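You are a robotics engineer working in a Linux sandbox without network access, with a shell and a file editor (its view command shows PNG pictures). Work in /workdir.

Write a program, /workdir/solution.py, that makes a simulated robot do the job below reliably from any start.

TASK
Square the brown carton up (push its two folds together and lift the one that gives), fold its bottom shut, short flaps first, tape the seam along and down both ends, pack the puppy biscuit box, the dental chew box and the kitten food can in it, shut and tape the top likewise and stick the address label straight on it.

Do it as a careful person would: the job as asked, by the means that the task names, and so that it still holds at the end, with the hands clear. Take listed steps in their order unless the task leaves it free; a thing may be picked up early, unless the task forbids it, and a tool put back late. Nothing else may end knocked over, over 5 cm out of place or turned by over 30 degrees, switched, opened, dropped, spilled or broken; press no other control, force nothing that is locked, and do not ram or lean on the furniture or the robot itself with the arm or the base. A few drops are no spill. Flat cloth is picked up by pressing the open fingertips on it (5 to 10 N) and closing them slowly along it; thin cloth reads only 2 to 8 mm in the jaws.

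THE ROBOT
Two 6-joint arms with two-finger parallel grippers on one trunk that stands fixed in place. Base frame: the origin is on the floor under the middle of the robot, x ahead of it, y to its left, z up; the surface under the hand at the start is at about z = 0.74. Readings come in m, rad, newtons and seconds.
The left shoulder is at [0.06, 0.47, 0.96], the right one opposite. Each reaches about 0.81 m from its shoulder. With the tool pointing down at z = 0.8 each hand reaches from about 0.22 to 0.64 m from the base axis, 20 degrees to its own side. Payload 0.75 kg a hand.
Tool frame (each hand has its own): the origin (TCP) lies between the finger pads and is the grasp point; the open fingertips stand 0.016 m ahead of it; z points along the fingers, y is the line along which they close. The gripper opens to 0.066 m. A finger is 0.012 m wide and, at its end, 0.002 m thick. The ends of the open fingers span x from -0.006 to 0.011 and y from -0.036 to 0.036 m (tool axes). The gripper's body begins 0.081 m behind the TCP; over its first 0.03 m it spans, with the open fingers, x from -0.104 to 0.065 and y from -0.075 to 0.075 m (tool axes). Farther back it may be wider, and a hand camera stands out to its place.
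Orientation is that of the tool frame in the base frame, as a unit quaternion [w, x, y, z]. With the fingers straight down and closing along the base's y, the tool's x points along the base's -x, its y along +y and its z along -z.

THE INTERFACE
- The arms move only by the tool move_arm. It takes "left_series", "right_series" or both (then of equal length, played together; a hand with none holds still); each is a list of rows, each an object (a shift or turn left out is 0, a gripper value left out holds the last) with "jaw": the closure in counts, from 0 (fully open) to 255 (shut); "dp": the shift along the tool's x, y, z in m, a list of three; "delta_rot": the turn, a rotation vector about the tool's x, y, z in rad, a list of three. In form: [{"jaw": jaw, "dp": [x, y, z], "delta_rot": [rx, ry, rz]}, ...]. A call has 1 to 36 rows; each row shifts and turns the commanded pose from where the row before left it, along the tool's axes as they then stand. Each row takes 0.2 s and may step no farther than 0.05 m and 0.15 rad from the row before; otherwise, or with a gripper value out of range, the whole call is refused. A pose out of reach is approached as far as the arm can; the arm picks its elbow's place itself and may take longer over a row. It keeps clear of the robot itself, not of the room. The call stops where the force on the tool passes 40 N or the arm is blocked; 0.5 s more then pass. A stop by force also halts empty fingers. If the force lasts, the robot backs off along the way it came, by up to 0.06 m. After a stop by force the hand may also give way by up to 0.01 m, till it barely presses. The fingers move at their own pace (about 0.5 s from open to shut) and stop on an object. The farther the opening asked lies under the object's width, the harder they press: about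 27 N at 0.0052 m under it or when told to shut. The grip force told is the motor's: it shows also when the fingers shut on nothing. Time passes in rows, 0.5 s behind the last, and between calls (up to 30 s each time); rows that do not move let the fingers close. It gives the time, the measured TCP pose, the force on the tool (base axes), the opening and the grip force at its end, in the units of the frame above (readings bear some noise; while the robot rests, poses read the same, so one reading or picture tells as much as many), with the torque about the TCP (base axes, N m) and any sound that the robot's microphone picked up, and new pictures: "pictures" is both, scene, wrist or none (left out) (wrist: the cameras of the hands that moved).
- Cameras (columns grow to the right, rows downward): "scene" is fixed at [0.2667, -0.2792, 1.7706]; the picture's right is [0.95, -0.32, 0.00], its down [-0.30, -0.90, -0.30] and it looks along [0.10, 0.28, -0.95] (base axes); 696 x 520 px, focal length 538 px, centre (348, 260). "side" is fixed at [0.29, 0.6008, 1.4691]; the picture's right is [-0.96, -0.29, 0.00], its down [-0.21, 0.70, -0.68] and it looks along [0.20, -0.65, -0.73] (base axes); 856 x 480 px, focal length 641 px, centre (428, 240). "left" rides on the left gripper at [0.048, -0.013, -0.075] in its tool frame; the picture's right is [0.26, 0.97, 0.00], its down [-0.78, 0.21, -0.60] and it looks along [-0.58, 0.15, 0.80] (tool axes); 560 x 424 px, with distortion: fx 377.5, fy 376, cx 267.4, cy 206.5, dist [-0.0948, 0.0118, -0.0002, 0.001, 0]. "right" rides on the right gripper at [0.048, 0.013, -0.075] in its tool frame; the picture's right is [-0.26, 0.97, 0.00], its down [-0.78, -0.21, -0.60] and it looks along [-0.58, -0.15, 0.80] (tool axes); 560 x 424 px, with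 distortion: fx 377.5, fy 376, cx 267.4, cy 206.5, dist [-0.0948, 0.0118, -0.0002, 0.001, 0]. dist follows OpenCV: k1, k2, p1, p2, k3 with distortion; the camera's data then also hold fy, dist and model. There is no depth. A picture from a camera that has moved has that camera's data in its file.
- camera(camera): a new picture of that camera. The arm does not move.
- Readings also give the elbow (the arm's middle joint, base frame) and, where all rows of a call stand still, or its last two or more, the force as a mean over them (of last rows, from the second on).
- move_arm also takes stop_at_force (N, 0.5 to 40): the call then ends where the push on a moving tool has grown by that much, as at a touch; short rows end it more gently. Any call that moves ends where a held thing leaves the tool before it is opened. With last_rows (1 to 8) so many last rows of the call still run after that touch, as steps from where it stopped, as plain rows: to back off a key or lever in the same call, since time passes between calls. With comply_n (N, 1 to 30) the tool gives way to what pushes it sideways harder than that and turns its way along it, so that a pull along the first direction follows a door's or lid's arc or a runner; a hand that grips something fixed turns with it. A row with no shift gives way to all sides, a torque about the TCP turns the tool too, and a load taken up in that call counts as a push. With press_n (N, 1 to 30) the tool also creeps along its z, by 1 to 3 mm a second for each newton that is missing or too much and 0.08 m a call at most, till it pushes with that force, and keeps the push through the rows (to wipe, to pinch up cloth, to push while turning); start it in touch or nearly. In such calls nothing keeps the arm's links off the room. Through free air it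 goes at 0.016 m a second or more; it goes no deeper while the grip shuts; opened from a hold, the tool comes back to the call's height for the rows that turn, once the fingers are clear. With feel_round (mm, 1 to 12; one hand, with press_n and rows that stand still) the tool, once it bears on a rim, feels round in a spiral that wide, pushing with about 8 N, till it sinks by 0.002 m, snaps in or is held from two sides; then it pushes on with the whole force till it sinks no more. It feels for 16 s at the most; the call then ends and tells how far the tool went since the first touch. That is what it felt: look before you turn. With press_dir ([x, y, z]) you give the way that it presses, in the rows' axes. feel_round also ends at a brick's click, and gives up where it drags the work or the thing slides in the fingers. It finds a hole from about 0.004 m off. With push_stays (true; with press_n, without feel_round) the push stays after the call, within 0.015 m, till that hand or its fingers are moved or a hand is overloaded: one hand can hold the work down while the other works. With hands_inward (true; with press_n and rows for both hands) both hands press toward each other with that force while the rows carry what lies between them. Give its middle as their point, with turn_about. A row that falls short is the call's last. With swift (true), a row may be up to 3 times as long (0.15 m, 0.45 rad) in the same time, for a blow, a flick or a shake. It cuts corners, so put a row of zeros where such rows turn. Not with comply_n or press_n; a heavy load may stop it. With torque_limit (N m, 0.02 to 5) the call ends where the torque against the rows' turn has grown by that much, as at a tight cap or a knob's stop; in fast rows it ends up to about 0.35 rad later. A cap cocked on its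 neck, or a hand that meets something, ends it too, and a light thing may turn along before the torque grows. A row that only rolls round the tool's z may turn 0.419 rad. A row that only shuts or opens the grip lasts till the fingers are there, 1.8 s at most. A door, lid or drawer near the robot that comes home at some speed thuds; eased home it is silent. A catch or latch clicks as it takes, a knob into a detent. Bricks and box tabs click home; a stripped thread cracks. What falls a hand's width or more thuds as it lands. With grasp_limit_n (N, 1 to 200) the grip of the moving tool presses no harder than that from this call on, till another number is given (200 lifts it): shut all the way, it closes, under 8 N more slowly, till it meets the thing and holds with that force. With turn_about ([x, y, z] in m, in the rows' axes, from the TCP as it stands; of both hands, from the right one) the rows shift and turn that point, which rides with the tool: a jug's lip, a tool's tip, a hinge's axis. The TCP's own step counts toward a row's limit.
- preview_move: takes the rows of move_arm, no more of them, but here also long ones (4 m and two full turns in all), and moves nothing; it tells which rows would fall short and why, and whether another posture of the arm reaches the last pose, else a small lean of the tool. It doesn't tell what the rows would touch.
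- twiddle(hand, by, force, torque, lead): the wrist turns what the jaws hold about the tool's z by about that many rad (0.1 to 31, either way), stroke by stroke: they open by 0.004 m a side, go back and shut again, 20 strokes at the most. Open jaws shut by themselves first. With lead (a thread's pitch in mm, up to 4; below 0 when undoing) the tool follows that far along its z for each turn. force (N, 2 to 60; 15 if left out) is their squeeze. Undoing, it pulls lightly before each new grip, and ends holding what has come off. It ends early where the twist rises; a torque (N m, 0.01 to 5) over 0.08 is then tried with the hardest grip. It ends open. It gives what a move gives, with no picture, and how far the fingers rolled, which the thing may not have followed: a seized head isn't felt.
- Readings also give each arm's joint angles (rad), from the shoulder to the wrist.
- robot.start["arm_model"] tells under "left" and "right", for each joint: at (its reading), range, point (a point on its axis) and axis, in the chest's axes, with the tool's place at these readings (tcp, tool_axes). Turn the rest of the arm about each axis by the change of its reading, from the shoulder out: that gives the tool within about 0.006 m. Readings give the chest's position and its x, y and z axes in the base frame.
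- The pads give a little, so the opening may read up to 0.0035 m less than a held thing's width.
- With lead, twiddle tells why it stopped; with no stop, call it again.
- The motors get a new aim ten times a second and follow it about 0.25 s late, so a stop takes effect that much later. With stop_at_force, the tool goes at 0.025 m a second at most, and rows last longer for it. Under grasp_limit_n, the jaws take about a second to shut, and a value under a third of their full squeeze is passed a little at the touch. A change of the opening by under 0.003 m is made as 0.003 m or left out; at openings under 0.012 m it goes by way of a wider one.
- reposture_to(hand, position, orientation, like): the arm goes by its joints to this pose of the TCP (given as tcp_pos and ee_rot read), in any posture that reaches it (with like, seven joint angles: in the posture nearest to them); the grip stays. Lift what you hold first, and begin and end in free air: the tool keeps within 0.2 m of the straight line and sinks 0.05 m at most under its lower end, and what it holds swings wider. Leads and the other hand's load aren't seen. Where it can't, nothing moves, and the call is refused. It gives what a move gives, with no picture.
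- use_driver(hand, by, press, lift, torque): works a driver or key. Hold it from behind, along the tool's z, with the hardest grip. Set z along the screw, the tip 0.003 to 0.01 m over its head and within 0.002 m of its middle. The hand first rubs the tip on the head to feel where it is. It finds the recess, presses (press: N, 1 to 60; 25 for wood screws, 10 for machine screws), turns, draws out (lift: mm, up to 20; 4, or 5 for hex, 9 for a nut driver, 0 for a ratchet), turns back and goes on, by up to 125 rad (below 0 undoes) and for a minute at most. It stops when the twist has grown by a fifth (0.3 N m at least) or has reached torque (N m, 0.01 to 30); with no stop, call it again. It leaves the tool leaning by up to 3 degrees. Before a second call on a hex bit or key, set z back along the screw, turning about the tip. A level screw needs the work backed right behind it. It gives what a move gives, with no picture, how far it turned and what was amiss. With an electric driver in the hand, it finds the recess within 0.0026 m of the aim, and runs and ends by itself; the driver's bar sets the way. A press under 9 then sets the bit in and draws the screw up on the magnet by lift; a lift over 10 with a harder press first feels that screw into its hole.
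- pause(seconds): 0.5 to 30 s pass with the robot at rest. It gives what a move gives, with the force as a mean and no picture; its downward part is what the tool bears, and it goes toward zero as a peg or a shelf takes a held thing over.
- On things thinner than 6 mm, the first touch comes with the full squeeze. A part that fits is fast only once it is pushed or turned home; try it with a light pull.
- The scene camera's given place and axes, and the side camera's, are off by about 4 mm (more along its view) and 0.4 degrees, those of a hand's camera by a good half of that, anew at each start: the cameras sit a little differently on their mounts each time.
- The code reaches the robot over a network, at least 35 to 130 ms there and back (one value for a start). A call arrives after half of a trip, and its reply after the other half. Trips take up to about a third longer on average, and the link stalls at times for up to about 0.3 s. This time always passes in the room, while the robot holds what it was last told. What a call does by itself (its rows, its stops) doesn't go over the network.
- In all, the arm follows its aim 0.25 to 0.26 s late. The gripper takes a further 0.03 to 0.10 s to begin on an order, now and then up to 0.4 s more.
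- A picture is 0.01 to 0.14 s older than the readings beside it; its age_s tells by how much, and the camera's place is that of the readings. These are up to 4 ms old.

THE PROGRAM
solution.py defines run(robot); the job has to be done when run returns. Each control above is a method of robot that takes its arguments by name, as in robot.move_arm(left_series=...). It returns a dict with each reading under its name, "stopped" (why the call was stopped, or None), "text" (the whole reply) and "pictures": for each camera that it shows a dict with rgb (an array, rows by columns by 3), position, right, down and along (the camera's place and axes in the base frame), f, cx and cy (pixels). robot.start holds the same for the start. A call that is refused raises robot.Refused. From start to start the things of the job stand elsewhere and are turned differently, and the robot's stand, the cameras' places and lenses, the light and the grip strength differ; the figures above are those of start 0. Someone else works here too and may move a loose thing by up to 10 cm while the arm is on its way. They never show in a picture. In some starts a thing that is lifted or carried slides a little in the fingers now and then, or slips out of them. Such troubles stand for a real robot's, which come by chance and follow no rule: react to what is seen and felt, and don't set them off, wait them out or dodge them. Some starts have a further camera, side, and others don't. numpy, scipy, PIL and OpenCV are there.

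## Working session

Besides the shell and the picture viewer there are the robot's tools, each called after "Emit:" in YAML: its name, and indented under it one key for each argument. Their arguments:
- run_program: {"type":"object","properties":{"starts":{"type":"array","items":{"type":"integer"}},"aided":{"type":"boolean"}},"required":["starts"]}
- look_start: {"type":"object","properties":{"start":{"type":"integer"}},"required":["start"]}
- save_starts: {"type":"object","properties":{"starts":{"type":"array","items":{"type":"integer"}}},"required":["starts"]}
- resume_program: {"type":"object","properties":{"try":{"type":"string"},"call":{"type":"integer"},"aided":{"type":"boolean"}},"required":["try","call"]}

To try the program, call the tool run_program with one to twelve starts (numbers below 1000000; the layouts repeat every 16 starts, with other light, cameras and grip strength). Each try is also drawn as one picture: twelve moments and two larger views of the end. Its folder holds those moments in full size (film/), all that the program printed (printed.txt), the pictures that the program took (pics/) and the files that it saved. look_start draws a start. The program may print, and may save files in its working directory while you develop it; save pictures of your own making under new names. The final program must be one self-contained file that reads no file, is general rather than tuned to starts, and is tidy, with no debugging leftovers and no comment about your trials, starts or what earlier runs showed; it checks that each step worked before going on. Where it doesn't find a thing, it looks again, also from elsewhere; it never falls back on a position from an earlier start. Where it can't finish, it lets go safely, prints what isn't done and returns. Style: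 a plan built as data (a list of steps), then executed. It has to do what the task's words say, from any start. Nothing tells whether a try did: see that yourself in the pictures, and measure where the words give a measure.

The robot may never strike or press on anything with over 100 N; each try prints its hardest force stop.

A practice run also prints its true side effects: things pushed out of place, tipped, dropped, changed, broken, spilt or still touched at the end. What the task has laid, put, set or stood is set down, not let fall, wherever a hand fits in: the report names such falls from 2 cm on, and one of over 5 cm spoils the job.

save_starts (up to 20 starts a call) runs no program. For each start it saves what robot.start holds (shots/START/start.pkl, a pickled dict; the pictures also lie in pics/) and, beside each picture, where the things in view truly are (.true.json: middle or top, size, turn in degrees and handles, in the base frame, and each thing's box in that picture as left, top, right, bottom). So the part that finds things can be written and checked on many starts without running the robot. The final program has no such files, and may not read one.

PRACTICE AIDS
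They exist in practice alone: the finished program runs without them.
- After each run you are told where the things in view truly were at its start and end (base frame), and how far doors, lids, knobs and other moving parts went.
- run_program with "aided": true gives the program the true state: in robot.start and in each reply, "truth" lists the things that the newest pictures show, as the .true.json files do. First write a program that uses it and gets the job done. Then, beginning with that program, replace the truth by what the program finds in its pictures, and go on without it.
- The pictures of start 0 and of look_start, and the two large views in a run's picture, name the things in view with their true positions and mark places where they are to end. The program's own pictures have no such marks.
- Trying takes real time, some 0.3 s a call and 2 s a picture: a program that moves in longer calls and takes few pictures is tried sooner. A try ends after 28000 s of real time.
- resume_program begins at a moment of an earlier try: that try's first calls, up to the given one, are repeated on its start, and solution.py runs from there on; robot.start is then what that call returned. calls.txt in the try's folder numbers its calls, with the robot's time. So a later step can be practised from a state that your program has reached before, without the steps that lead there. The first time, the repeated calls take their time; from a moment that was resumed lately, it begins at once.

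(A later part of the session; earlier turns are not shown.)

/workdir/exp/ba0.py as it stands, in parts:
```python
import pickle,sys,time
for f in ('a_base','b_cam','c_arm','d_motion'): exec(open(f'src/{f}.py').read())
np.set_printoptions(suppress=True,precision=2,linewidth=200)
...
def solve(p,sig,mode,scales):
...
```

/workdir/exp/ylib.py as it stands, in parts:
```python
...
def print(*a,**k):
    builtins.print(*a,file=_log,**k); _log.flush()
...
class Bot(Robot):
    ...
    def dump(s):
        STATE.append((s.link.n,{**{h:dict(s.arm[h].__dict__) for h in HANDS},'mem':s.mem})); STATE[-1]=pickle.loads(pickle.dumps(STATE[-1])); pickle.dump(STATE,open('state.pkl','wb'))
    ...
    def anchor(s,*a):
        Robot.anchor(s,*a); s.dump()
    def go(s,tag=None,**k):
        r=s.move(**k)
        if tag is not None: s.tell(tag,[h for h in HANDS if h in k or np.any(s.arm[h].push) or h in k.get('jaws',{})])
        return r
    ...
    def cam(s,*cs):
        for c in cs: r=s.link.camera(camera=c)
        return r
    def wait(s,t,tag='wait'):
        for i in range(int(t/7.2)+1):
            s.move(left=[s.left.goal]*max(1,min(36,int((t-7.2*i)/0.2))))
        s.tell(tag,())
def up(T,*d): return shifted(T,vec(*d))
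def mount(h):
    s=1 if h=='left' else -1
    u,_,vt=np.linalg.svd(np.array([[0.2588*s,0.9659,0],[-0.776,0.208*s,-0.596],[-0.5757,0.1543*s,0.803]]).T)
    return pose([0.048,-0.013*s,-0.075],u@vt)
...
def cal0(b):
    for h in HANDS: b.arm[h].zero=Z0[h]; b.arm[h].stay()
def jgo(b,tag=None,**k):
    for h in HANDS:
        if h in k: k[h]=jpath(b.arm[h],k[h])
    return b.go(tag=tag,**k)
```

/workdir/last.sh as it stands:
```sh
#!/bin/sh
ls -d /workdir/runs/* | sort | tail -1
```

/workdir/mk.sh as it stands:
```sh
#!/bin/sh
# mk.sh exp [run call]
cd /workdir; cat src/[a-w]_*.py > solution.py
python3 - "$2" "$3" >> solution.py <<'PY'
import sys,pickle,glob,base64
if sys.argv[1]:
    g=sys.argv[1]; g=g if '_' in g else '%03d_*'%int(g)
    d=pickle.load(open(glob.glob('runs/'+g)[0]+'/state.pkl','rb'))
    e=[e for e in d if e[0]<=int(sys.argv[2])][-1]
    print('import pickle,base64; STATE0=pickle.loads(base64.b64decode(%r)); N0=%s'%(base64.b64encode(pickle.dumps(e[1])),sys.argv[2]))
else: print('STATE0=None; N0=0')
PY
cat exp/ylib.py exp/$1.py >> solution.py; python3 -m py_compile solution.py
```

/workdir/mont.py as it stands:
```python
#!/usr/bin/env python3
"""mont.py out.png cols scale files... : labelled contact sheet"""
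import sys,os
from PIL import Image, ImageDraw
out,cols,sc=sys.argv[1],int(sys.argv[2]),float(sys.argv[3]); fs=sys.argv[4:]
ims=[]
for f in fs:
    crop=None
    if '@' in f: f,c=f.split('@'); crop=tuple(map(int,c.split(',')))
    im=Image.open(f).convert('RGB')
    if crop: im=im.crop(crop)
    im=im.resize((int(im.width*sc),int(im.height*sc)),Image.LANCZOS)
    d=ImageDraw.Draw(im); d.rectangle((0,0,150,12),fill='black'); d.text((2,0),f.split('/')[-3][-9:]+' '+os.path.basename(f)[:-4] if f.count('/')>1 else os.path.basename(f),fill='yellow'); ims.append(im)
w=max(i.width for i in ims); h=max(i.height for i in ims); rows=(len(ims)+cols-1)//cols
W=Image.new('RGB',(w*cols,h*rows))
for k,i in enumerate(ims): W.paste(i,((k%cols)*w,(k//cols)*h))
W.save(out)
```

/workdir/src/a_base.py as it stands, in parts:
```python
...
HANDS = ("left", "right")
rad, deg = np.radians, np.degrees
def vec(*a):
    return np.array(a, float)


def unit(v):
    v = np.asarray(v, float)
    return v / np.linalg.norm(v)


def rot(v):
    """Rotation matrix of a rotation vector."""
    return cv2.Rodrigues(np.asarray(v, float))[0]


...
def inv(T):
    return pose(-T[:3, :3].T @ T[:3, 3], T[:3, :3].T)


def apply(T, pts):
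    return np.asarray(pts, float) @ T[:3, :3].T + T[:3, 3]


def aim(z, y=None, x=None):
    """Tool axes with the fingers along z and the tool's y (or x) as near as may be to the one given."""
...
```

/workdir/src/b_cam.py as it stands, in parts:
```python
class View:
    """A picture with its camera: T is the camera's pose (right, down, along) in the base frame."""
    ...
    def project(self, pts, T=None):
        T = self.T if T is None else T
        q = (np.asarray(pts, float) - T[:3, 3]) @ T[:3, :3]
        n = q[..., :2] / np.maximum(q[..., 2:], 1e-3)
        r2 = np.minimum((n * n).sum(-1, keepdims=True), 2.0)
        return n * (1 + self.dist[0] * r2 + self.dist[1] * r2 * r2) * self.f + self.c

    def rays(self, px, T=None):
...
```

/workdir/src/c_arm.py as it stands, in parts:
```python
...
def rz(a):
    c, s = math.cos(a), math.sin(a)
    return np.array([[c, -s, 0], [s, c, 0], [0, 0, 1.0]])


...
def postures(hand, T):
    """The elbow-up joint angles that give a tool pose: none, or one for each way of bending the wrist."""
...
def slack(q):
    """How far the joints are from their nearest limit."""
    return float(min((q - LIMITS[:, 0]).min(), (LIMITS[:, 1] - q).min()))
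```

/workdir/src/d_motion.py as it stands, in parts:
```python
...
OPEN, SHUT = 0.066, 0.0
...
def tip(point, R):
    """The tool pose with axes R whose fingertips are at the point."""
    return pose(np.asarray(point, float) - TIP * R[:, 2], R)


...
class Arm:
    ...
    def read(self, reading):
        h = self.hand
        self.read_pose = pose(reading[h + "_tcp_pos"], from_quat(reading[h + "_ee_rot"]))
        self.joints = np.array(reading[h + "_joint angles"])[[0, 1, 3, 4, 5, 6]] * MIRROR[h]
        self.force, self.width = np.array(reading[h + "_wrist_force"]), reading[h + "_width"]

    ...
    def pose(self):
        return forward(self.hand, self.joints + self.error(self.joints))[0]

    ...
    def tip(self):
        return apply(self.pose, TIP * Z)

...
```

View /workdir/v/m.png

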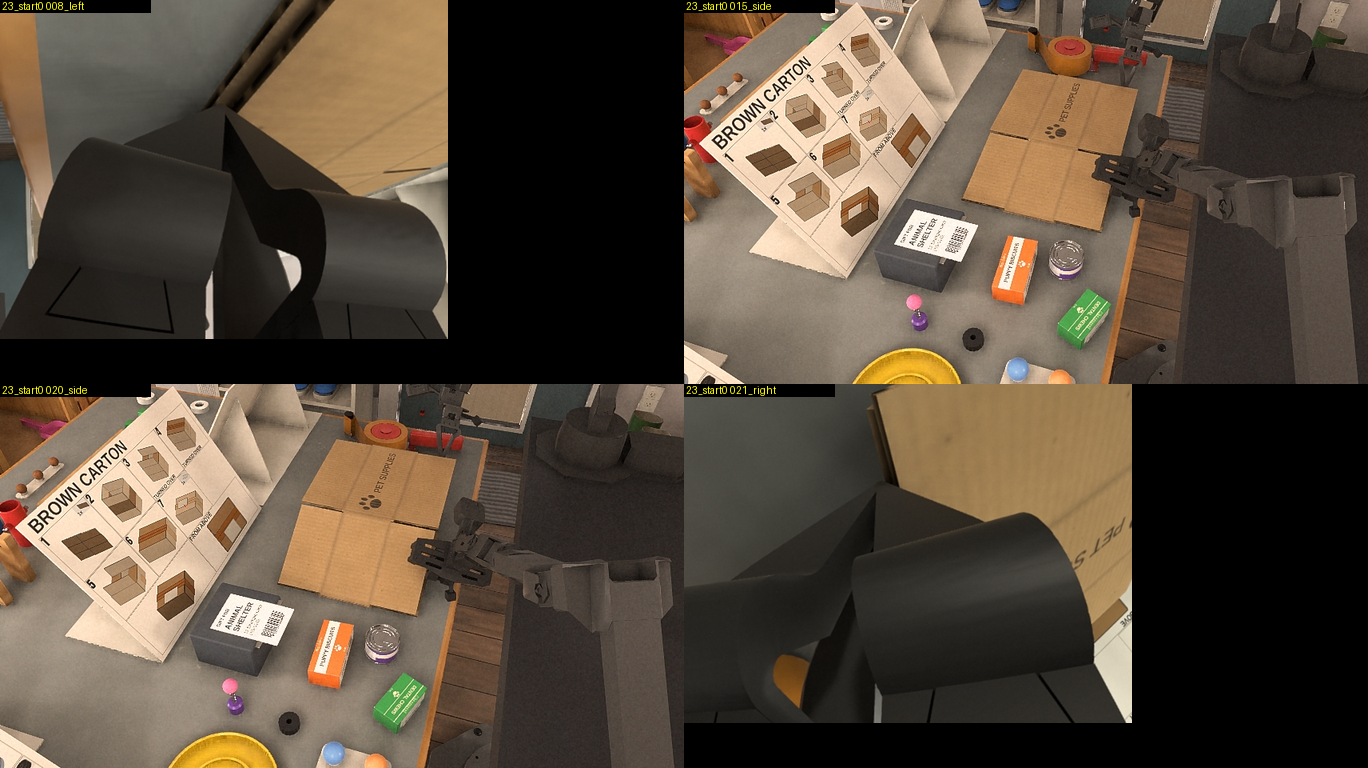

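```bash
cd /workdir; cat > exp/e20.py <<'E'
def main(b):
    RR=aim([0.1,0.6,-1],y=Y)
    def at(t,r=0.162): return tip([0.36,-0.233-r*math.cos(rad(t)),0.744+r*math.sin(rad(t-2))],RR)
    b.go('back',right=[at(t) for t in (25,20,15,10,5)],push={'right':[0,0,0]},speed=0.004)
    b.wait(3); b.wait(14)
    b.go('45',right=[at(t) for t in range(5,46,5)],push={'right':[0,2,1]},speed=0.008)
    b.go('back',right=[at(t) for t in range(45,4,-5)],push={'right':[0,0,0]},speed=0.008)
    b.wait(3)
    b.go('60',right=[at(t) for t in range(5,61,5)],push={'right':[0,2,1]},speed=0.008)
    b.cam('side')
    b.wait(14)
    b.go('back',right=[at(t) for t in range(60,4,-5)],push={'right':[0,0,0]},speed=0.008)
    b.wait(3); b.wait(14)
E
./mk.sh e20 23 17
```

```text
(no output)
```

Emit:
resume_program:
  try: "023_start0"
  call: 17
  aided: true

```text
start 0: the program ran to its end; ended at 105 s after 15 calls; force stops 0; side effects: wj carton front bottom is still touched; wj carton left bottom is still touched; picture: runs/024_start0/film.png
truly, at the start (base frame, m): brown carton middle [0.46, -0.113, 0.742], turned -90.0 degrees; puppy biscuit box middle [0.445, 0.137, 0.759], turned -86.0 degrees; brown carton inside top [0.415, -0.113, 0.828], turned -90.0 degrees; dental chew box middle [0.316, 0.192, 0.756], turned 68.0 degrees; kitten food can middle [0.369, 0.095, 0.759], turned -88.0 degrees; address label middle [0.575, 0.147, 0.815], turned -90.0 degrees; brown carton left bottom flap middle [0.37, -0.077, 0.749], turned to 0.0 degrees (shut 90.0, open 0.0); brown carton front bottom flap middle [0.366, -0.113, 0.742], turned to 0.0 degrees (shut 90.0, open 0.0); brown carton left wall middle [0.46, -0.077, 0.749], turned to 2.0 degrees (shut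 90.0, open 0.0); orange ball middle [0.327, 0.301, 0.762], turned -90.0 degrees; brown carton back bottom flap middle [0.366, -0.282, 0.752], turned to 0.0 degrees (shut 90.0, open 0.0); blue ball middle [0.389, 0.301, 0.762], turned -90.0 degrees; brown carton back wall middle [0.46, -0.282, 0.752], turned to 178.0 degrees (shut 90.0, open 0.0); brown carton left top flap middle [0.55, -0.077, 0.749], turned to 0.0 degrees (shut 90.0, open 0.0); brown carton front top flap middle [0.554, -0.113, 0.742], turned to 0.0 degrees (shut 90.0, open 0.0); thumb nut middle [0.47, 0.27, 0.747], turned -90.0 degrees
truly, at the end (base frame, m): brown carton middle [0.462, -0.109, 0.742], turned -89.0 degrees; puppy biscuit box middle [0.445, 0.137, 0.759], turned -86.0 degrees; brown carton inside top [0.418, -0.11, 0.829], turned -89.0 degrees; dental chew box middle [0.316, 0.192, 0.756], turned 68.0 degrees; kitten food can middle [0.369, 0.095, 0.759], turned -88.0 degrees; address label middle [0.575, 0.147, 0.815], turned -90.0 degrees; brown carton front bottom flap middle [0.369, -0.111, 0.742], turned to -0.0 degrees (shut 90.0, open 0.0); brown carton left bottom flap middle [0.372, -0.064, 0.788], turned to -3.7 degrees (shut 90.0, open 0.0); brown carton right bottom flap middle [0.375, -0.306, 0.782], turned to 0.7 degrees (shut 90.0, open 0.0); brown carton left wall middle [0.462, -0.064, 0.785], turned to 27.9 degrees (shut 90.0, open 0.0); brown carton right wall middle [0.465, -0.306, 0.782], turned to 27.9 degrees (shut 90.0, open 0.0); brown carton back bottom flap middle [0.371, -0.261, 0.826], turned to -1.3 degrees (shut 90.0, open 0.0); red tape gun middle [0.474, -0.515, 0.769], turned 5.0 degrees; brown carton back wall middle [0.465, -0.26, 0.825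], turned to 152.1 degrees (shut 90.0, open 0.0); brown carton right top flap middle [0.555, -0.304, 0.782], turned to -0.0 degrees (shut 90.0, open 0.0); brown carton left top flap middle [0.552, -0.062, 0.785], turned to 0.0 degrees (shut 90.0, open 0.0)
truly, parts that move: brown carton left bottom flap turns from 90 (shut) to 0 (open) degrees: 0 at the start, -3.7 to 6.7 on the way, -3.7 at the end; brown carton front bottom flap turns from 90 (shut) to 0 (open) degrees: 0 at the start, -1.9 to 0 on the way, -0 at the end; brown carton left wall turns from 90 (shut) to 0 (open) degrees: 2 at the start, 2 to 55.2 on the way, 27.9 at the end; brown carton back bottom flap turns from 90 (shut) to 0 (open) degrees: 0 at the start, -1.6 to 0 on the way, -1.3 at the end; brown carton back wall turns from 90 (shut) to 0 (open) degrees: 178 at the start, 124.8 to 178 on the way, 152.1 at the end; brown carton left top flap turns from 90 (shut) to 0 (open) degrees: 0 at the start, 0 to 0 on the way, 0 at the end; brown carton front top flap turns from 90 (shut) to 0 (open) degrees: 0 at the start, 0 to 0.1 on the way, 0.1 at the end; brown carton back top flap turns from 90 (shut) to 0 (open) degrees: 0 at the start, 0 to 0 on the way, 0 at the end
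```

```bash
cd /workdir; d=$(./last.sh); cat $d/log.txt
```

```text
[18] back t=29.3 C[0.461, -0.112, 0.742] yaw-90.0 tilt0 bw=175.5 lw=4.5 
      l tip[ 0.328 -0.099  0.747] e[ 0.  1. -1.] r[ 0.3 -0.1 -0.2] F[ 0.2  0.4 16. ] w0.0
      r tip[ 0.36  -0.397  0.752] e[ 0. -2. -0.] r[-0.3 -0.1 -0.1] F[-2.5 -1.7  2.1] w0.0
[19] wait t=32.9 C[0.461, -0.112, 0.742] yaw-90.0 tilt0 bw=175.6 lw=4.4 
[21] wait t=48.2 C[0.461, -0.112, 0.742] yaw-90.0 tilt0 bw=175.7 lw=4.3 
[22] 45 t=52.2 C[0.461, -0.111, 0.742] yaw-90.0 tilt0 bw=137.0 lbf=1.6 lw=43.0 rbf=3.7 
      l tip[ 0.329 -0.098  0.747] e[ 1.  2. -1.] r[ 0.3 -0.1 -0.1] F[ 0.5  0.9 15.2] w0.0
      r tip[ 0.361 -0.352  0.855] e[ 1. -4.  0.] r[ 0.  -0.1 -0.5] F[-2.6 -6.3  0.9] w0.0
[23] back t=56.3 C[0.461, -0.111, 0.742] yaw-90.0 tilt0 bw=174.9 lw=5.1 
      l tip[ 0.329 -0.098  0.747] e[ 1.  2. -1.] r[ 0.3 -0.1 -0.1] F[-1.   0.2 16. ] w0.0
      r tip[ 0.36  -0.396  0.751] e[ 0. -2. -1.] r[-0.   0.3 -0.4] F[-2.  -0.4  1.9] w0.0
[24] wait t=59.9 C[0.461, -0.111, 0.742] yaw-90.0 tilt0 bw=175.0 lw=5.0 
[25] 60 t=65.2 C[0.462, -0.11, 0.742] yaw-89.0 tilt0 bbf=-1.6 bw=126.0 lbf=4.6 lw=54.0 rbf=5.4 
      l tip[ 0.33  -0.099  0.748] e[ 2.  1. -0.] r[ 0.1 -0.1 -0.1] F[-1.   2.7 18.1] w0.0
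      r tip[ 0.363 -0.325  0.878] e[  3. -11.  -3.] r[-0.7  0.2 -1. ] F[ 0.3 -8.4 -5.4] w0.0
[28] wait t=80.7 C[0.462, -0.109, 0.743] yaw-89.0 tilt1 bbf=-1.6 bw=124.8 fbf=-1.9 lbf=6.7 lw=55.2 rbf=5.6 rw=55.2 
[29] back t=85.9 C[0.462, -0.109, 0.742] yaw-89.0 tilt0 bw=151.9 lbf=-3.7 lw=28.1 rw=28.1 
      l tip[ 0.33  -0.097  0.746] e[ 2.  3. -2.] r[ 0.3 -0.1  0.1] F[-1.   1.3 16.5] w0.0
      r tip[ 0.361 -0.394  0.751] e[ 1.  1. -1.] r[ 0.1 -0.1 -0. ] F[-1.   1.9  1.2] w0.0
[30] wait t=89.6 C[0.462, -0.109, 0.742] yaw-89.0 tilt0 bw=152.0 lbf=-3.7 lw=28.0 rw=28.0 
[32] wait t=104.9 C[0.462, -0.109, 0.742] yaw-89.0 tilt0 bw=152.1 lbf=-3.7 lw=27.9 rw=27.9 
```

```bash
cd /workdir; d=$(./last.sh); echo $d; ls $d $d/pics $d/film; ./mont.py v/m.png 2 0.8 $(ls $d/pics/*side.png | tail -1) $(ls $d/film/* | tail -1)
```

```text
/workdir/runs/024_start0
/workdir/runs/024_start0:
calls.txt
film
film.png
log.txt
pics
printed.txt
solution.py
state.pkl

/workdir/runs/024_start0/film:
00_0s.png
01_9s.png
02_19s.png
03_24s.png
04_33s.png
05_48s.png
06_56s.png
07_73s.png
08_81s.png
09_86s.png
10_105s.png
11_105s.png

/workdir/runs/024_start0/pics:
022_right.json
022_right.png
036_side.json
036_side.png
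```

View /workdir/v/m.png

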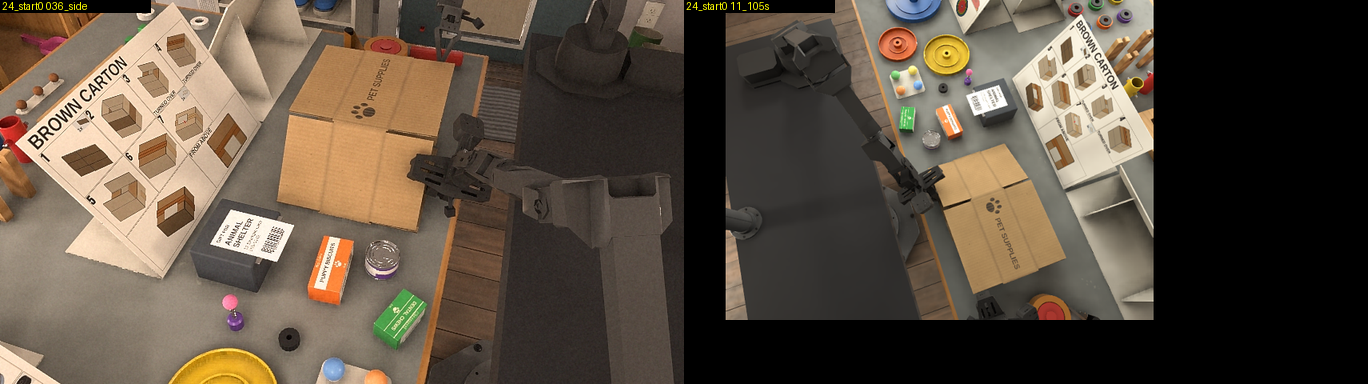

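```bash
cd /workdir; cat > exp/e21.py <<'E'
def main(b):
    cal0(b); out=[]
    for h in HANDS: b.anchor(h)
    h='right'; a=b.right
    for eye,at in [((0.50,-0.515,0.99),(0.50,-0.515,0.77)),((0.57,-0.50,0.92),(0.58,-0.50,0.77)),((0.40,-0.53,0.93),(0.41,-0.53,0.77)),((0.50,-0.36,0.87),(0.57,-0.49,0.77)),((0.54,-0.66,0.88),(0.57,-0.51,0.77)),((0.40,-0.37,0.88),(0.45,-0.52,0.77))]:
        eye,at=vec(*eye),vec(*at); best=None
        for r in np.arange(0,6.28,0.3925):
            T=pose(eye,aim(at-eye,x=[0.01,1,0.02])@rz(r))@inv(mount(h))
            for q in postures(h,T):
                low=min(apply(T,[[0,0,0.016],[-0.104,0,-0.08],[0,0.075,-0.08],[0,-0.075,-0.08]])[:,2])
                if slack(q)>0.15 and q[4]>0.1 and low>0.812 and T[0,3]<0.64:
                    c=np.abs(q-a.q).sum()
                    if best is None or c<best[0]: best=(c,T)
        if best is None: print('none',eye); continue
        b.go(right=up(a.goal,0,0,0.06) if a.goal[2,3]<0.92 else a.goal)
        jgo(b,None,right=up(best[1],0,0,0.05)); b.go('v',right=best[1])
        p=b.cam(h)['pictures'][h]; out.append(dict(pic=p,T=a.pose))
    pickle.dump(out,open('views.pkl','wb'))
E
./mk.sh e21
```

```text
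(no output)
```

Emit:
run_program:
  starts: [0]
  aided: true

```text
start 0: the program ran to its end; ended at 44 s after 23 calls; force stops 0; side effects: none; picture: runs/025_start0/film.png
truly, at the start (base frame, m): brown carton middle [0.46, -0.113, 0.742], turned -90.0 degrees; puppy biscuit box middle [0.445, 0.137, 0.759], turned -86.0 degrees; brown carton inside top [0.415, -0.113, 0.828], turned -90.0 degrees; dental chew box middle [0.316, 0.192, 0.756], turned 68.0 degrees; kitten food can middle [0.369, 0.095, 0.759], turned -88.0 degrees; address label middle [0.575, 0.147, 0.815], turned -90.0 degrees; brown carton left bottom flap middle [0.37, -0.077, 0.749], turned to 0.0 degrees (shut 90.0, open 0.0); brown carton front bottom flap middle [0.366, -0.113, 0.742], turned to 0.0 degrees (shut 90.0, open 0.0); brown carton left wall middle [0.46, -0.077, 0.749], turned to 2.0 degrees (shut 90.0, open 0.0); orange ball middle [0.327, 0.301, 0.762], turned -90.0 degrees; brown carton back bottom flap middle [0.366, -0.282, 0.752], turned to 0.0 degrees (shut 90.0, open 0.0); blue ball middle [0.389, 0.301, 0.762], turned -90.0 degrees; brown carton back wall middle [0.46, -0.282, 0.752], turned to 178.0 degrees (shut 90.0, open 0.0); brown carton left top flap middle [0.55, -0.077, 0.749], turned to 0.0 degrees (shut 90.0, open 0.0); brown carton front top flap middle [0.554, -0.113, 0.742], turned to 0.0 degrees (shut 90.0, open 0.0); thumb nut middle [0.47, 0.27, 0.747], turned -90.0 degrees
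truly, at the end (base frame, m): brown carton middle [0.46, -0.113, 0.742], turned -90.0 degrees; puppy biscuit box middle [0.445, 0.137, 0.759], turned -86.0 degrees; brown carton inside top [0.415, -0.113, 0.828], turned -90.0 degrees; dental chew box middle [0.316, 0.192, 0.756], turned 68.0 degrees; kitten food can middle [0.369, 0.095, 0.759], turned -88.0 degrees; address label middle [0.575, 0.147, 0.815], turned -90.0 degrees; red tape gun middle [0.474, -0.515, 0.769], turned 5.0 degrees; brown carton back wall middle [0.46, -0.282, 0.752], turned to 178.0 degrees (shut 90.0, open 0.0); brown carton back bottom flap middle [0.366, -0.282, 0.752], turned to 0.0 degrees (shut 90.0, open 0.0); brown carton back top flap middle [0.554, -0.282, 0.752], turned to 0.0 degrees (shut 90.0, open 0.0); orange ball middle [0.327, 0.301, 0.762], turned -90.0 degrees; blue ball middle [0.389, 0.301, 0.762], turned -90.0 degrees; brown carton front bottom flap middle [0.366, -0.113, 0.742], turned to 0.0 degrees (shut 90.0, open 0.0); thumb nut middle [0.47, 0.27, 0.747], turned -90.0 degrees; ball stand middle [0.358, 0.332, 0.744], turned -90.0 degrees; green ball middle [0.327, 0.363, 0.762], turned -90.0 degrees
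truly, parts that move: brown carton left bottom flap turns from 90 (shut) to 0 (open) degrees: 0 at the start, 0 to 0 on the way, 0 at the end; brown carton front bottom flap turns from 90 (shut) to 0 (open) degrees: 0 at the start, 0 to 0 on the way, 0 at the end; brown carton left wall turns from 90 (shut) to 0 (open) degrees: 2 at the start, 2 to 2 on the way, 2 at the end; brown carton back bottom flap turns from 90 (shut) to 0 (open) degrees: 0 at the start, 0 to 0 on the way, 0 at the end; brown carton back wall turns from 90 (shut) to 0 (open) degrees: 178 at the start, 178 to 178 on the way, 178 at the end; brown carton left top flap turns from 90 (shut) to 0 (open) degrees: 0 at the start, 0 to 0 on the way, 0 at the end; brown carton front top flap turns from 90 (shut) to 0 (open) degrees: 0 at the start, 0 to 0 on the way, 0 at the end; brown carton back top flap turns from 90 (shut) to 0 (open) degrees: 0 at the start, 0 to 0 on the way, 0 at the end
```

```bash
cd /workdir; d=$(./last.sh); cat $d/log.txt; ./mont.py v/m.png 3 0.9 $(ls $d/pics/*.png | tail -n +5)
```

```text
[5] v t=8.3 C[0.46, -0.113, 0.742] yaw-90.0 tilt0 bw=178.0 
      r tip[ 0.496 -0.504  0.887] e[ 1. -2. -0.] r[ 0.1  0.2 -0.3] F[-0.3  0.   0.6] w0.066
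[9] v t=12.9 C[0.46, -0.113, 0.742] yaw-90.0 tilt0 bw=178.0 rw=2.0 
      r tip[ 0.57  -0.486  0.815] e[-2.  1. -2.] r[0.2 0.9 0.3] F[-2.5  0.8  0.9] w0.066
[13] v t=18.7 C[0.46, -0.113, 0.742] yaw-90.0 tilt0 bw=178.0 
      r tip[ 0.396 -0.521  0.829] e[-0. -1.  3.] r[0.1 0.1 0.3] F[0.2 0.  1.2] w0.066
none [ 0.5  -0.36  0.87]
[17] v t=28.0 C[0.46, -0.113, 0.742] yaw-90.0 tilt0 bw=178.0 rw=2.0 
      r tip[ 0.568 -0.583  0.819] e[-2. -1.  0.] r[-0.1  0.1 -0.1] F[-1.7  1.5  1.8] w0.066
[22] v t=43.5 C[0.46, -0.113, 0.742] yaw-90.0 tilt0 bw=178.0 
      r tip[ 0.413 -0.45   0.815] e[-1.  0. -0.] r[0.2 0.1 0. ] F[0.3 0.2 1.3] w0.066
```

View /workdir/v/m.png

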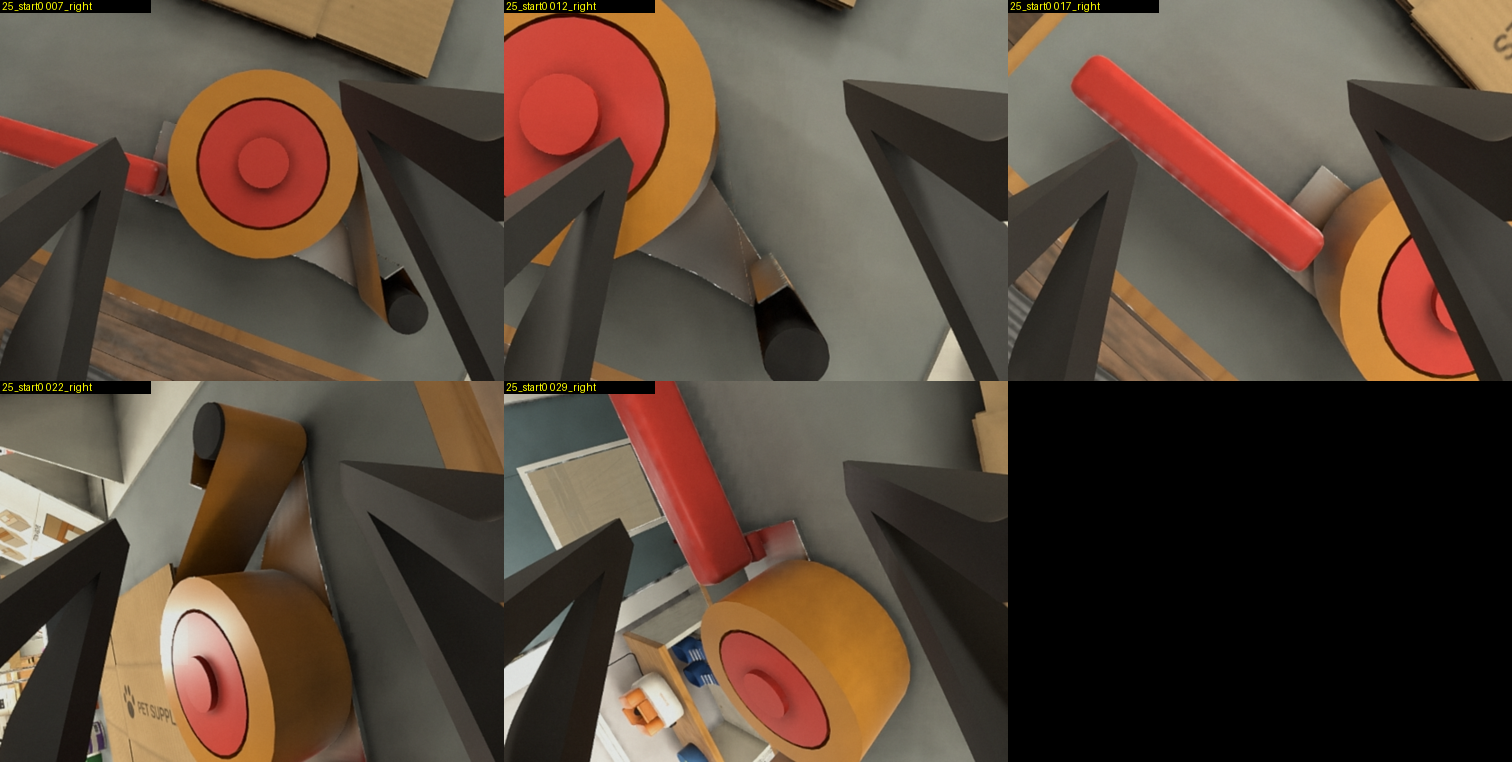

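```bash
cd /workdir; cat > exp/off.py <<'E'
# offline helpers
import sys,pickle,glob
sys.path.insert(0,'/workdir/exp')
for f in ('a_base','b_cam','c_arm','d_motion'): exec(open(f'/workdir/src/{f}.py').read())
np.set_printoptions(suppress=True,precision=4,linewidth=200)
def mount(h):
    s=1 if h=='left' else -1
    u,_,vt=np.linalg.svd(np.array([[0.2588*s,0.9659,0],[-0.776,0.208*s,-0.596],[-0.5757,0.1543*s,0.803]]).T)
    return pose([0.048,-0.013*s,-0.075],u@vt)
M0={'left':pose(vec(-1.1,0.06,-3.96)/1000,rot(vec(4.52,4.09,-1.12)/1000)),'right':pose(vec(4.02,-0.16,2.78)/1000,rot(vec(-2.23,-2.13,2.25)/1000))}
def wview(v,h):
    V=View(v['pic']); V.T=v['T']@mount(h)@M0[h]; return V
def ortho(V,z,x0,x1,y0,y1,res=0.0005,grid=0.01):
    xs=np.arange(x0,x1,res); ys=np.arange(y1,y0,-res)
    P=np.stack(np.broadcast_arrays(xs[None],ys[:,None],z),-1); m=V.project(P).astype(np.float32)
    im=cv2.remap(V.rgb,m[...,0],m[...,1],cv2.INTER_CUBIC)
    if grid:
        for x in np.arange(math.ceil(x0/grid)*grid,x1,grid):
            for y in np.arange(math.ceil(y0/grid)*grid,y1,grid):
                big=abs(round(x/0.05)*0.05-x)<1e-6 and abs(round(y/0.05)*0.05-y)<1e-6
                c=(int(round((x-x0)/res)),int(round((y1-y)/res)))
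                cv2.circle(im,c,2 if big else 0,(0,255,255),-1)
                if big: cv2.putText(im,f'{x:.2f},{y:.2f}',c,0,0.3,(0,255,255))
    return im
def save(im,f='/workdir/v/m.png'): cv2.imwrite(f,im[...,::-1])
def tri(obs):
    A=np.zeros((3,3)); b=np.zeros(3)
    for V,px in obs:
        d=unit(V.rays(px)); M=np.eye(3)-np.outer(d,d); A+=M; b+=M@V.T[:3,3]
    p=np.linalg.solve(A,b); return p,[float(np.linalg.norm(V.project(p)-px).round(1)) for V,px in obs]
E
cat > /tmp/t.py <<'E'
exec(open('/workdir/exp/off.py').read())
vs=[wview(v,'right') for v in pickle.load(open('/workdir/runs/025_start0/views.pkl','rb'))]
def P(k,x,y): return vs[k],vec(x-504*(k%3),y-381*(k//3))/0.9
print('boss',tri([P(0,263,163),P(1,558,114),P(3,203,684),P(4,765,700)]))
print('roller',tri([P(0,407,313),P(1,796,356),P(3,208,431)]))
print('blade far',tri([P(0,402,267),P(1,790,287),P(3,192,484)]))
print('blade near',tri([P(0,386,279),P(1,764,303),P(3,206,488)]))
save(np.vstack([np.hstack([ortho(vs[0],0.795,0.30,0.64,-0.60,-0.43),ortho(vs[0],0.744,0.30,0.64,-0.60,-0.43)]),np.hstack([ortho(vs[2],0.788,0.30,0.64,-0.60,-0.43),ortho(vs[1],0.795,0.30,0.64,-0.60,-0.43)])]))
E
python3 /tmp/t.py
```

```text
boss (array([ 0.5113, -0.4996,  0.7981]), [0.2, 4.3, 4.4, 4.0])
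roller (array([ 0.6218, -0.5496,  0.796 ]), [0.0, 3.1, 2.6])
blade far (array([ 0.6086, -0.5258,  0.7952]), [0.3, 0.7, 0.3])
blade near (array([ 0.6024, -0.5353,  0.794 ]), [1.0, 0.5, 1.2])
```

View /workdir/v/m.png

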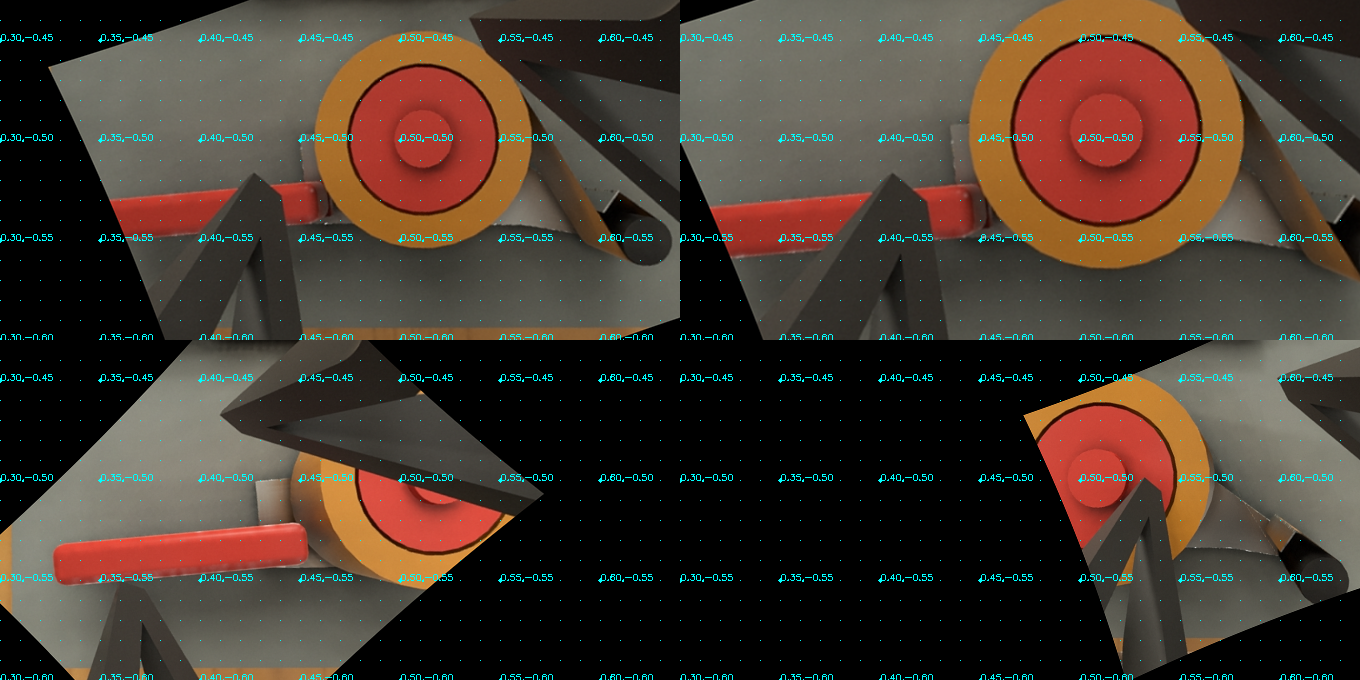

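```bash
cd /workdir; cat > exp/e22.py <<'E'
def main(b):
    cal0(b); out=[]
    for h in HANDS: b.anchor(h)
    S=View(b.link.start['pictures']['side']); eye=S.T[:3,3]; d=S.T[:3,2]
    c=eye+0.42*d
    z=-S.T[:3,0]   # fingers toward +x
    z=unit(z)
    for name,R in [('y',aim(z,y=d)),('-y',aim(z,y=-d)),('x',aim(z,x=d)),('-x',aim(z,x=-d))]:
        T=pose(c+0.10*z,R)
        try: jgo(b,name,left=T,jaws={'left':OPEN if 'x' in name else 0})
        except Failure as e: print(e); continue
        out.append(dict(pic=b.cam('side')['pictures']['side'],T=b.left.pose,name=name))
    pickle.dump(out,open('views.pkl','wb'))
E
./mk.sh e22
```

```text
(no output)
```

Emit:
run_program:
  starts: [0]
  aided: true

```text
start 0: the program ran to its end; ended at 42 s after 13 calls; force stops 0; side effects: none; picture: runs/026_start0/film.png
truly, at the start (base frame, m): brown carton middle [0.46, -0.113, 0.742], turned -90.0 degrees; puppy biscuit box middle [0.445, 0.137, 0.759], turned -86.0 degrees; brown carton inside top [0.415, -0.113, 0.828], turned -90.0 degrees; dental chew box middle [0.316, 0.192, 0.756], turned 68.0 degrees; kitten food can middle [0.369, 0.095, 0.759], turned -88.0 degrees; address label middle [0.575, 0.147, 0.815], turned -90.0 degrees; brown carton left bottom flap middle [0.37, -0.077, 0.749], turned to 0.0 degrees (shut 90.0, open 0.0); brown carton front bottom flap middle [0.366, -0.113, 0.742], turned to 0.0 degrees (shut 90.0, open 0.0); brown carton left wall middle [0.46, -0.077, 0.749], turned to 2.0 degrees (shut 90.0, open 0.0); orange ball middle [0.327, 0.301, 0.762], turned -90.0 degrees; brown carton back bottom flap middle [0.366, -0.282, 0.752], turned to 0.0 degrees (shut 90.0, open 0.0); blue ball middle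 [0.389, 0.301, 0.762], turned -90.0 degrees; brown carton back wall middle [0.46, -0.282, 0.752], turned to 178.0 degrees (shut 90.0, open 0.0); brown carton left top flap middle [0.55, -0.077, 0.749], turned to 0.0 degrees (shut 90.0, open 0.0); brown carton front top flap middle [0.554, -0.113, 0.742], turned to 0.0 degrees (shut 90.0, open 0.0); thumb nut middle [0.47, 0.27, 0.747], turned -90.0 degrees
truly, at the end (base frame, m): brown carton middle [0.46, -0.113, 0.742], turned -90.0 degrees; puppy biscuit box middle [0.445, 0.137, 0.759], turned -86.0 degrees; brown carton inside top [0.415, -0.113, 0.828], turned -90.0 degrees; dental chew box middle [0.316, 0.192, 0.756], turned 68.0 degrees; kitten food can middle [0.369, 0.095, 0.759], turned -88.0 degrees; address label middle [0.575, 0.147, 0.815], turned -90.0 degrees; brown carton left bottom flap middle [0.37, -0.077, 0.749], turned to 0.0 degrees (shut 90.0, open 0.0); brown carton front bottom flap middle [0.366, -0.113, 0.742], turned to 0.0 degrees (shut 90.0, open 0.0); brown carton left wall middle [0.46, -0.077, 0.749], turned to 2.0 degrees (shut 90.0, open 0.0); brown carton back bottom flap middle [0.366, -0.282, 0.752], turned to 0.0 degrees (shut 90.0, open 0.0); brown carton back wall middle [0.46, -0.282, 0.752], turned to 178.0 degrees (shut 90.0, open 0.0); brown carton left top flap middle [0.55, -0.077, 0.749], turned to 0.0 degrees (shut 90.0, open 0.0); brown carton front top flap middle [0.554, -0.113, 0.742], turned to 0.0 degrees (shut 90.0, open 0.0); brown carton back top flap middle [0.554, -0.282, 0.752], turned to 0.0 degrees (shut 90.0, open 0.0); yellow ball middle [0.389, 0.363, 0.762], turned -90.0 degrees; pompom teaser middle [0.56, 0.267, 0.778], turned -90.0 degrees
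truly, parts that move: brown carton left bottom flap turns from 90 (shut) to 0 (open) degrees: 0 at the start, 0 to 0 on the way, 0 at the end; brown carton front bottom flap turns from 90 (shut) to 0 (open) degrees: 0 at the start, 0 to 0 on the way, 0 at the end; brown carton left wall turns from 90 (shut) to 0 (open) degrees: 2 at the start, 2 to 2 on the way, 2 at the end; brown carton back bottom flap turns from 90 (shut) to 0 (open) degrees: 0 at the start, 0 to 0 on the way, 0 at the end; brown carton back wall turns from 90 (shut) to 0 (open) degrees: 178 at the start, 178 to 178 on the way, 178 at the end; brown carton left top flap turns from 90 (shut) to 0 (open) degrees: 0 at the start, 0 to 0 on the way, 0 at the end; brown carton front top flap turns from 90 (shut) to 0 (open) degrees: 0 at the start, 0 to 0 on the way, 0 at the end; brown carton back top flap turns from 90 (shut) to 0 (open) degrees: 0 at the start, 0 to 0 on the way, 0 at the end
```

```bash
cd /workdir; d=$(./last.sh); cat $d/log.txt; cat > /tmp/t.py <<E
exec(open('/workdir/exp/off.py').read())
ims=[]
for v in pickle.load(open('$d/views.pkl','rb')):
    V=View(v['pic']); V.rgb=(255*(V.rgb/255.)**0.5).astype(np.uint8)
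    # plane through the tool axis: u = tool z, v = tool x or y
    B=v['T']@pose(R=np.column_stack([Z,X,Y]) if 'y' in v['name'] else np.column_stack([Z,Y,-X]))
    V.T=inv(B)@V.T; im=ortho(V,0,-0.32,0.04,-0.12,0.12,res=0.0005); cv2.putText(im,v['name'],(5,20),0,0.7,(255,0,0),2); ims.append(im)
while len(ims)<4: ims.append(ims[0]*0)
save(np.vstack([np.hstack(ims[:2]),np.hstack(ims[2:])]))
E
python3 /tmp/t.py
```

```text
[4] y t=11.8 C[0.46, -0.113, 0.742] yaw-90.0 tilt0 bw=178.0 lw=2.0 
      l tip[0.484 0.362 1.164] e[-0.  1.  2.] r[-0.1 -0.1 -0. ] F[ 2.  -1.8  0.1] w0.0
[7] -y t=23.8 C[0.46, -0.113, 0.742] yaw-90.0 tilt0 bw=178.0 lw=2.0 
      l tip[0.483 0.364 1.162] e[-1.  3.  0.] r[-0.2  0.1  0.3] F[ 2.  -1.4 -0.9] w0.0
[9] x t=30.0 C[0.46, -0.113, 0.742] yaw-90.0 tilt0 bw=178.0 lw=2.0 
      l tip[0.483 0.364 1.164] e[-2.  3.  2.] r[ 0.2 -0.1  0.2] F[ 0.9 -0.5  0.9] w0.0658
[12] -x t=42.0 C[0.46, -0.113, 0.742] yaw-90.0 tilt0 bw=178.0 lw=2.0 
      l tip[0.483 0.366 1.163] e[-2.  5.  1.] r[-0.  -0.   0.6] F[ 0.7  0.5 -0.4] w0.0658
```

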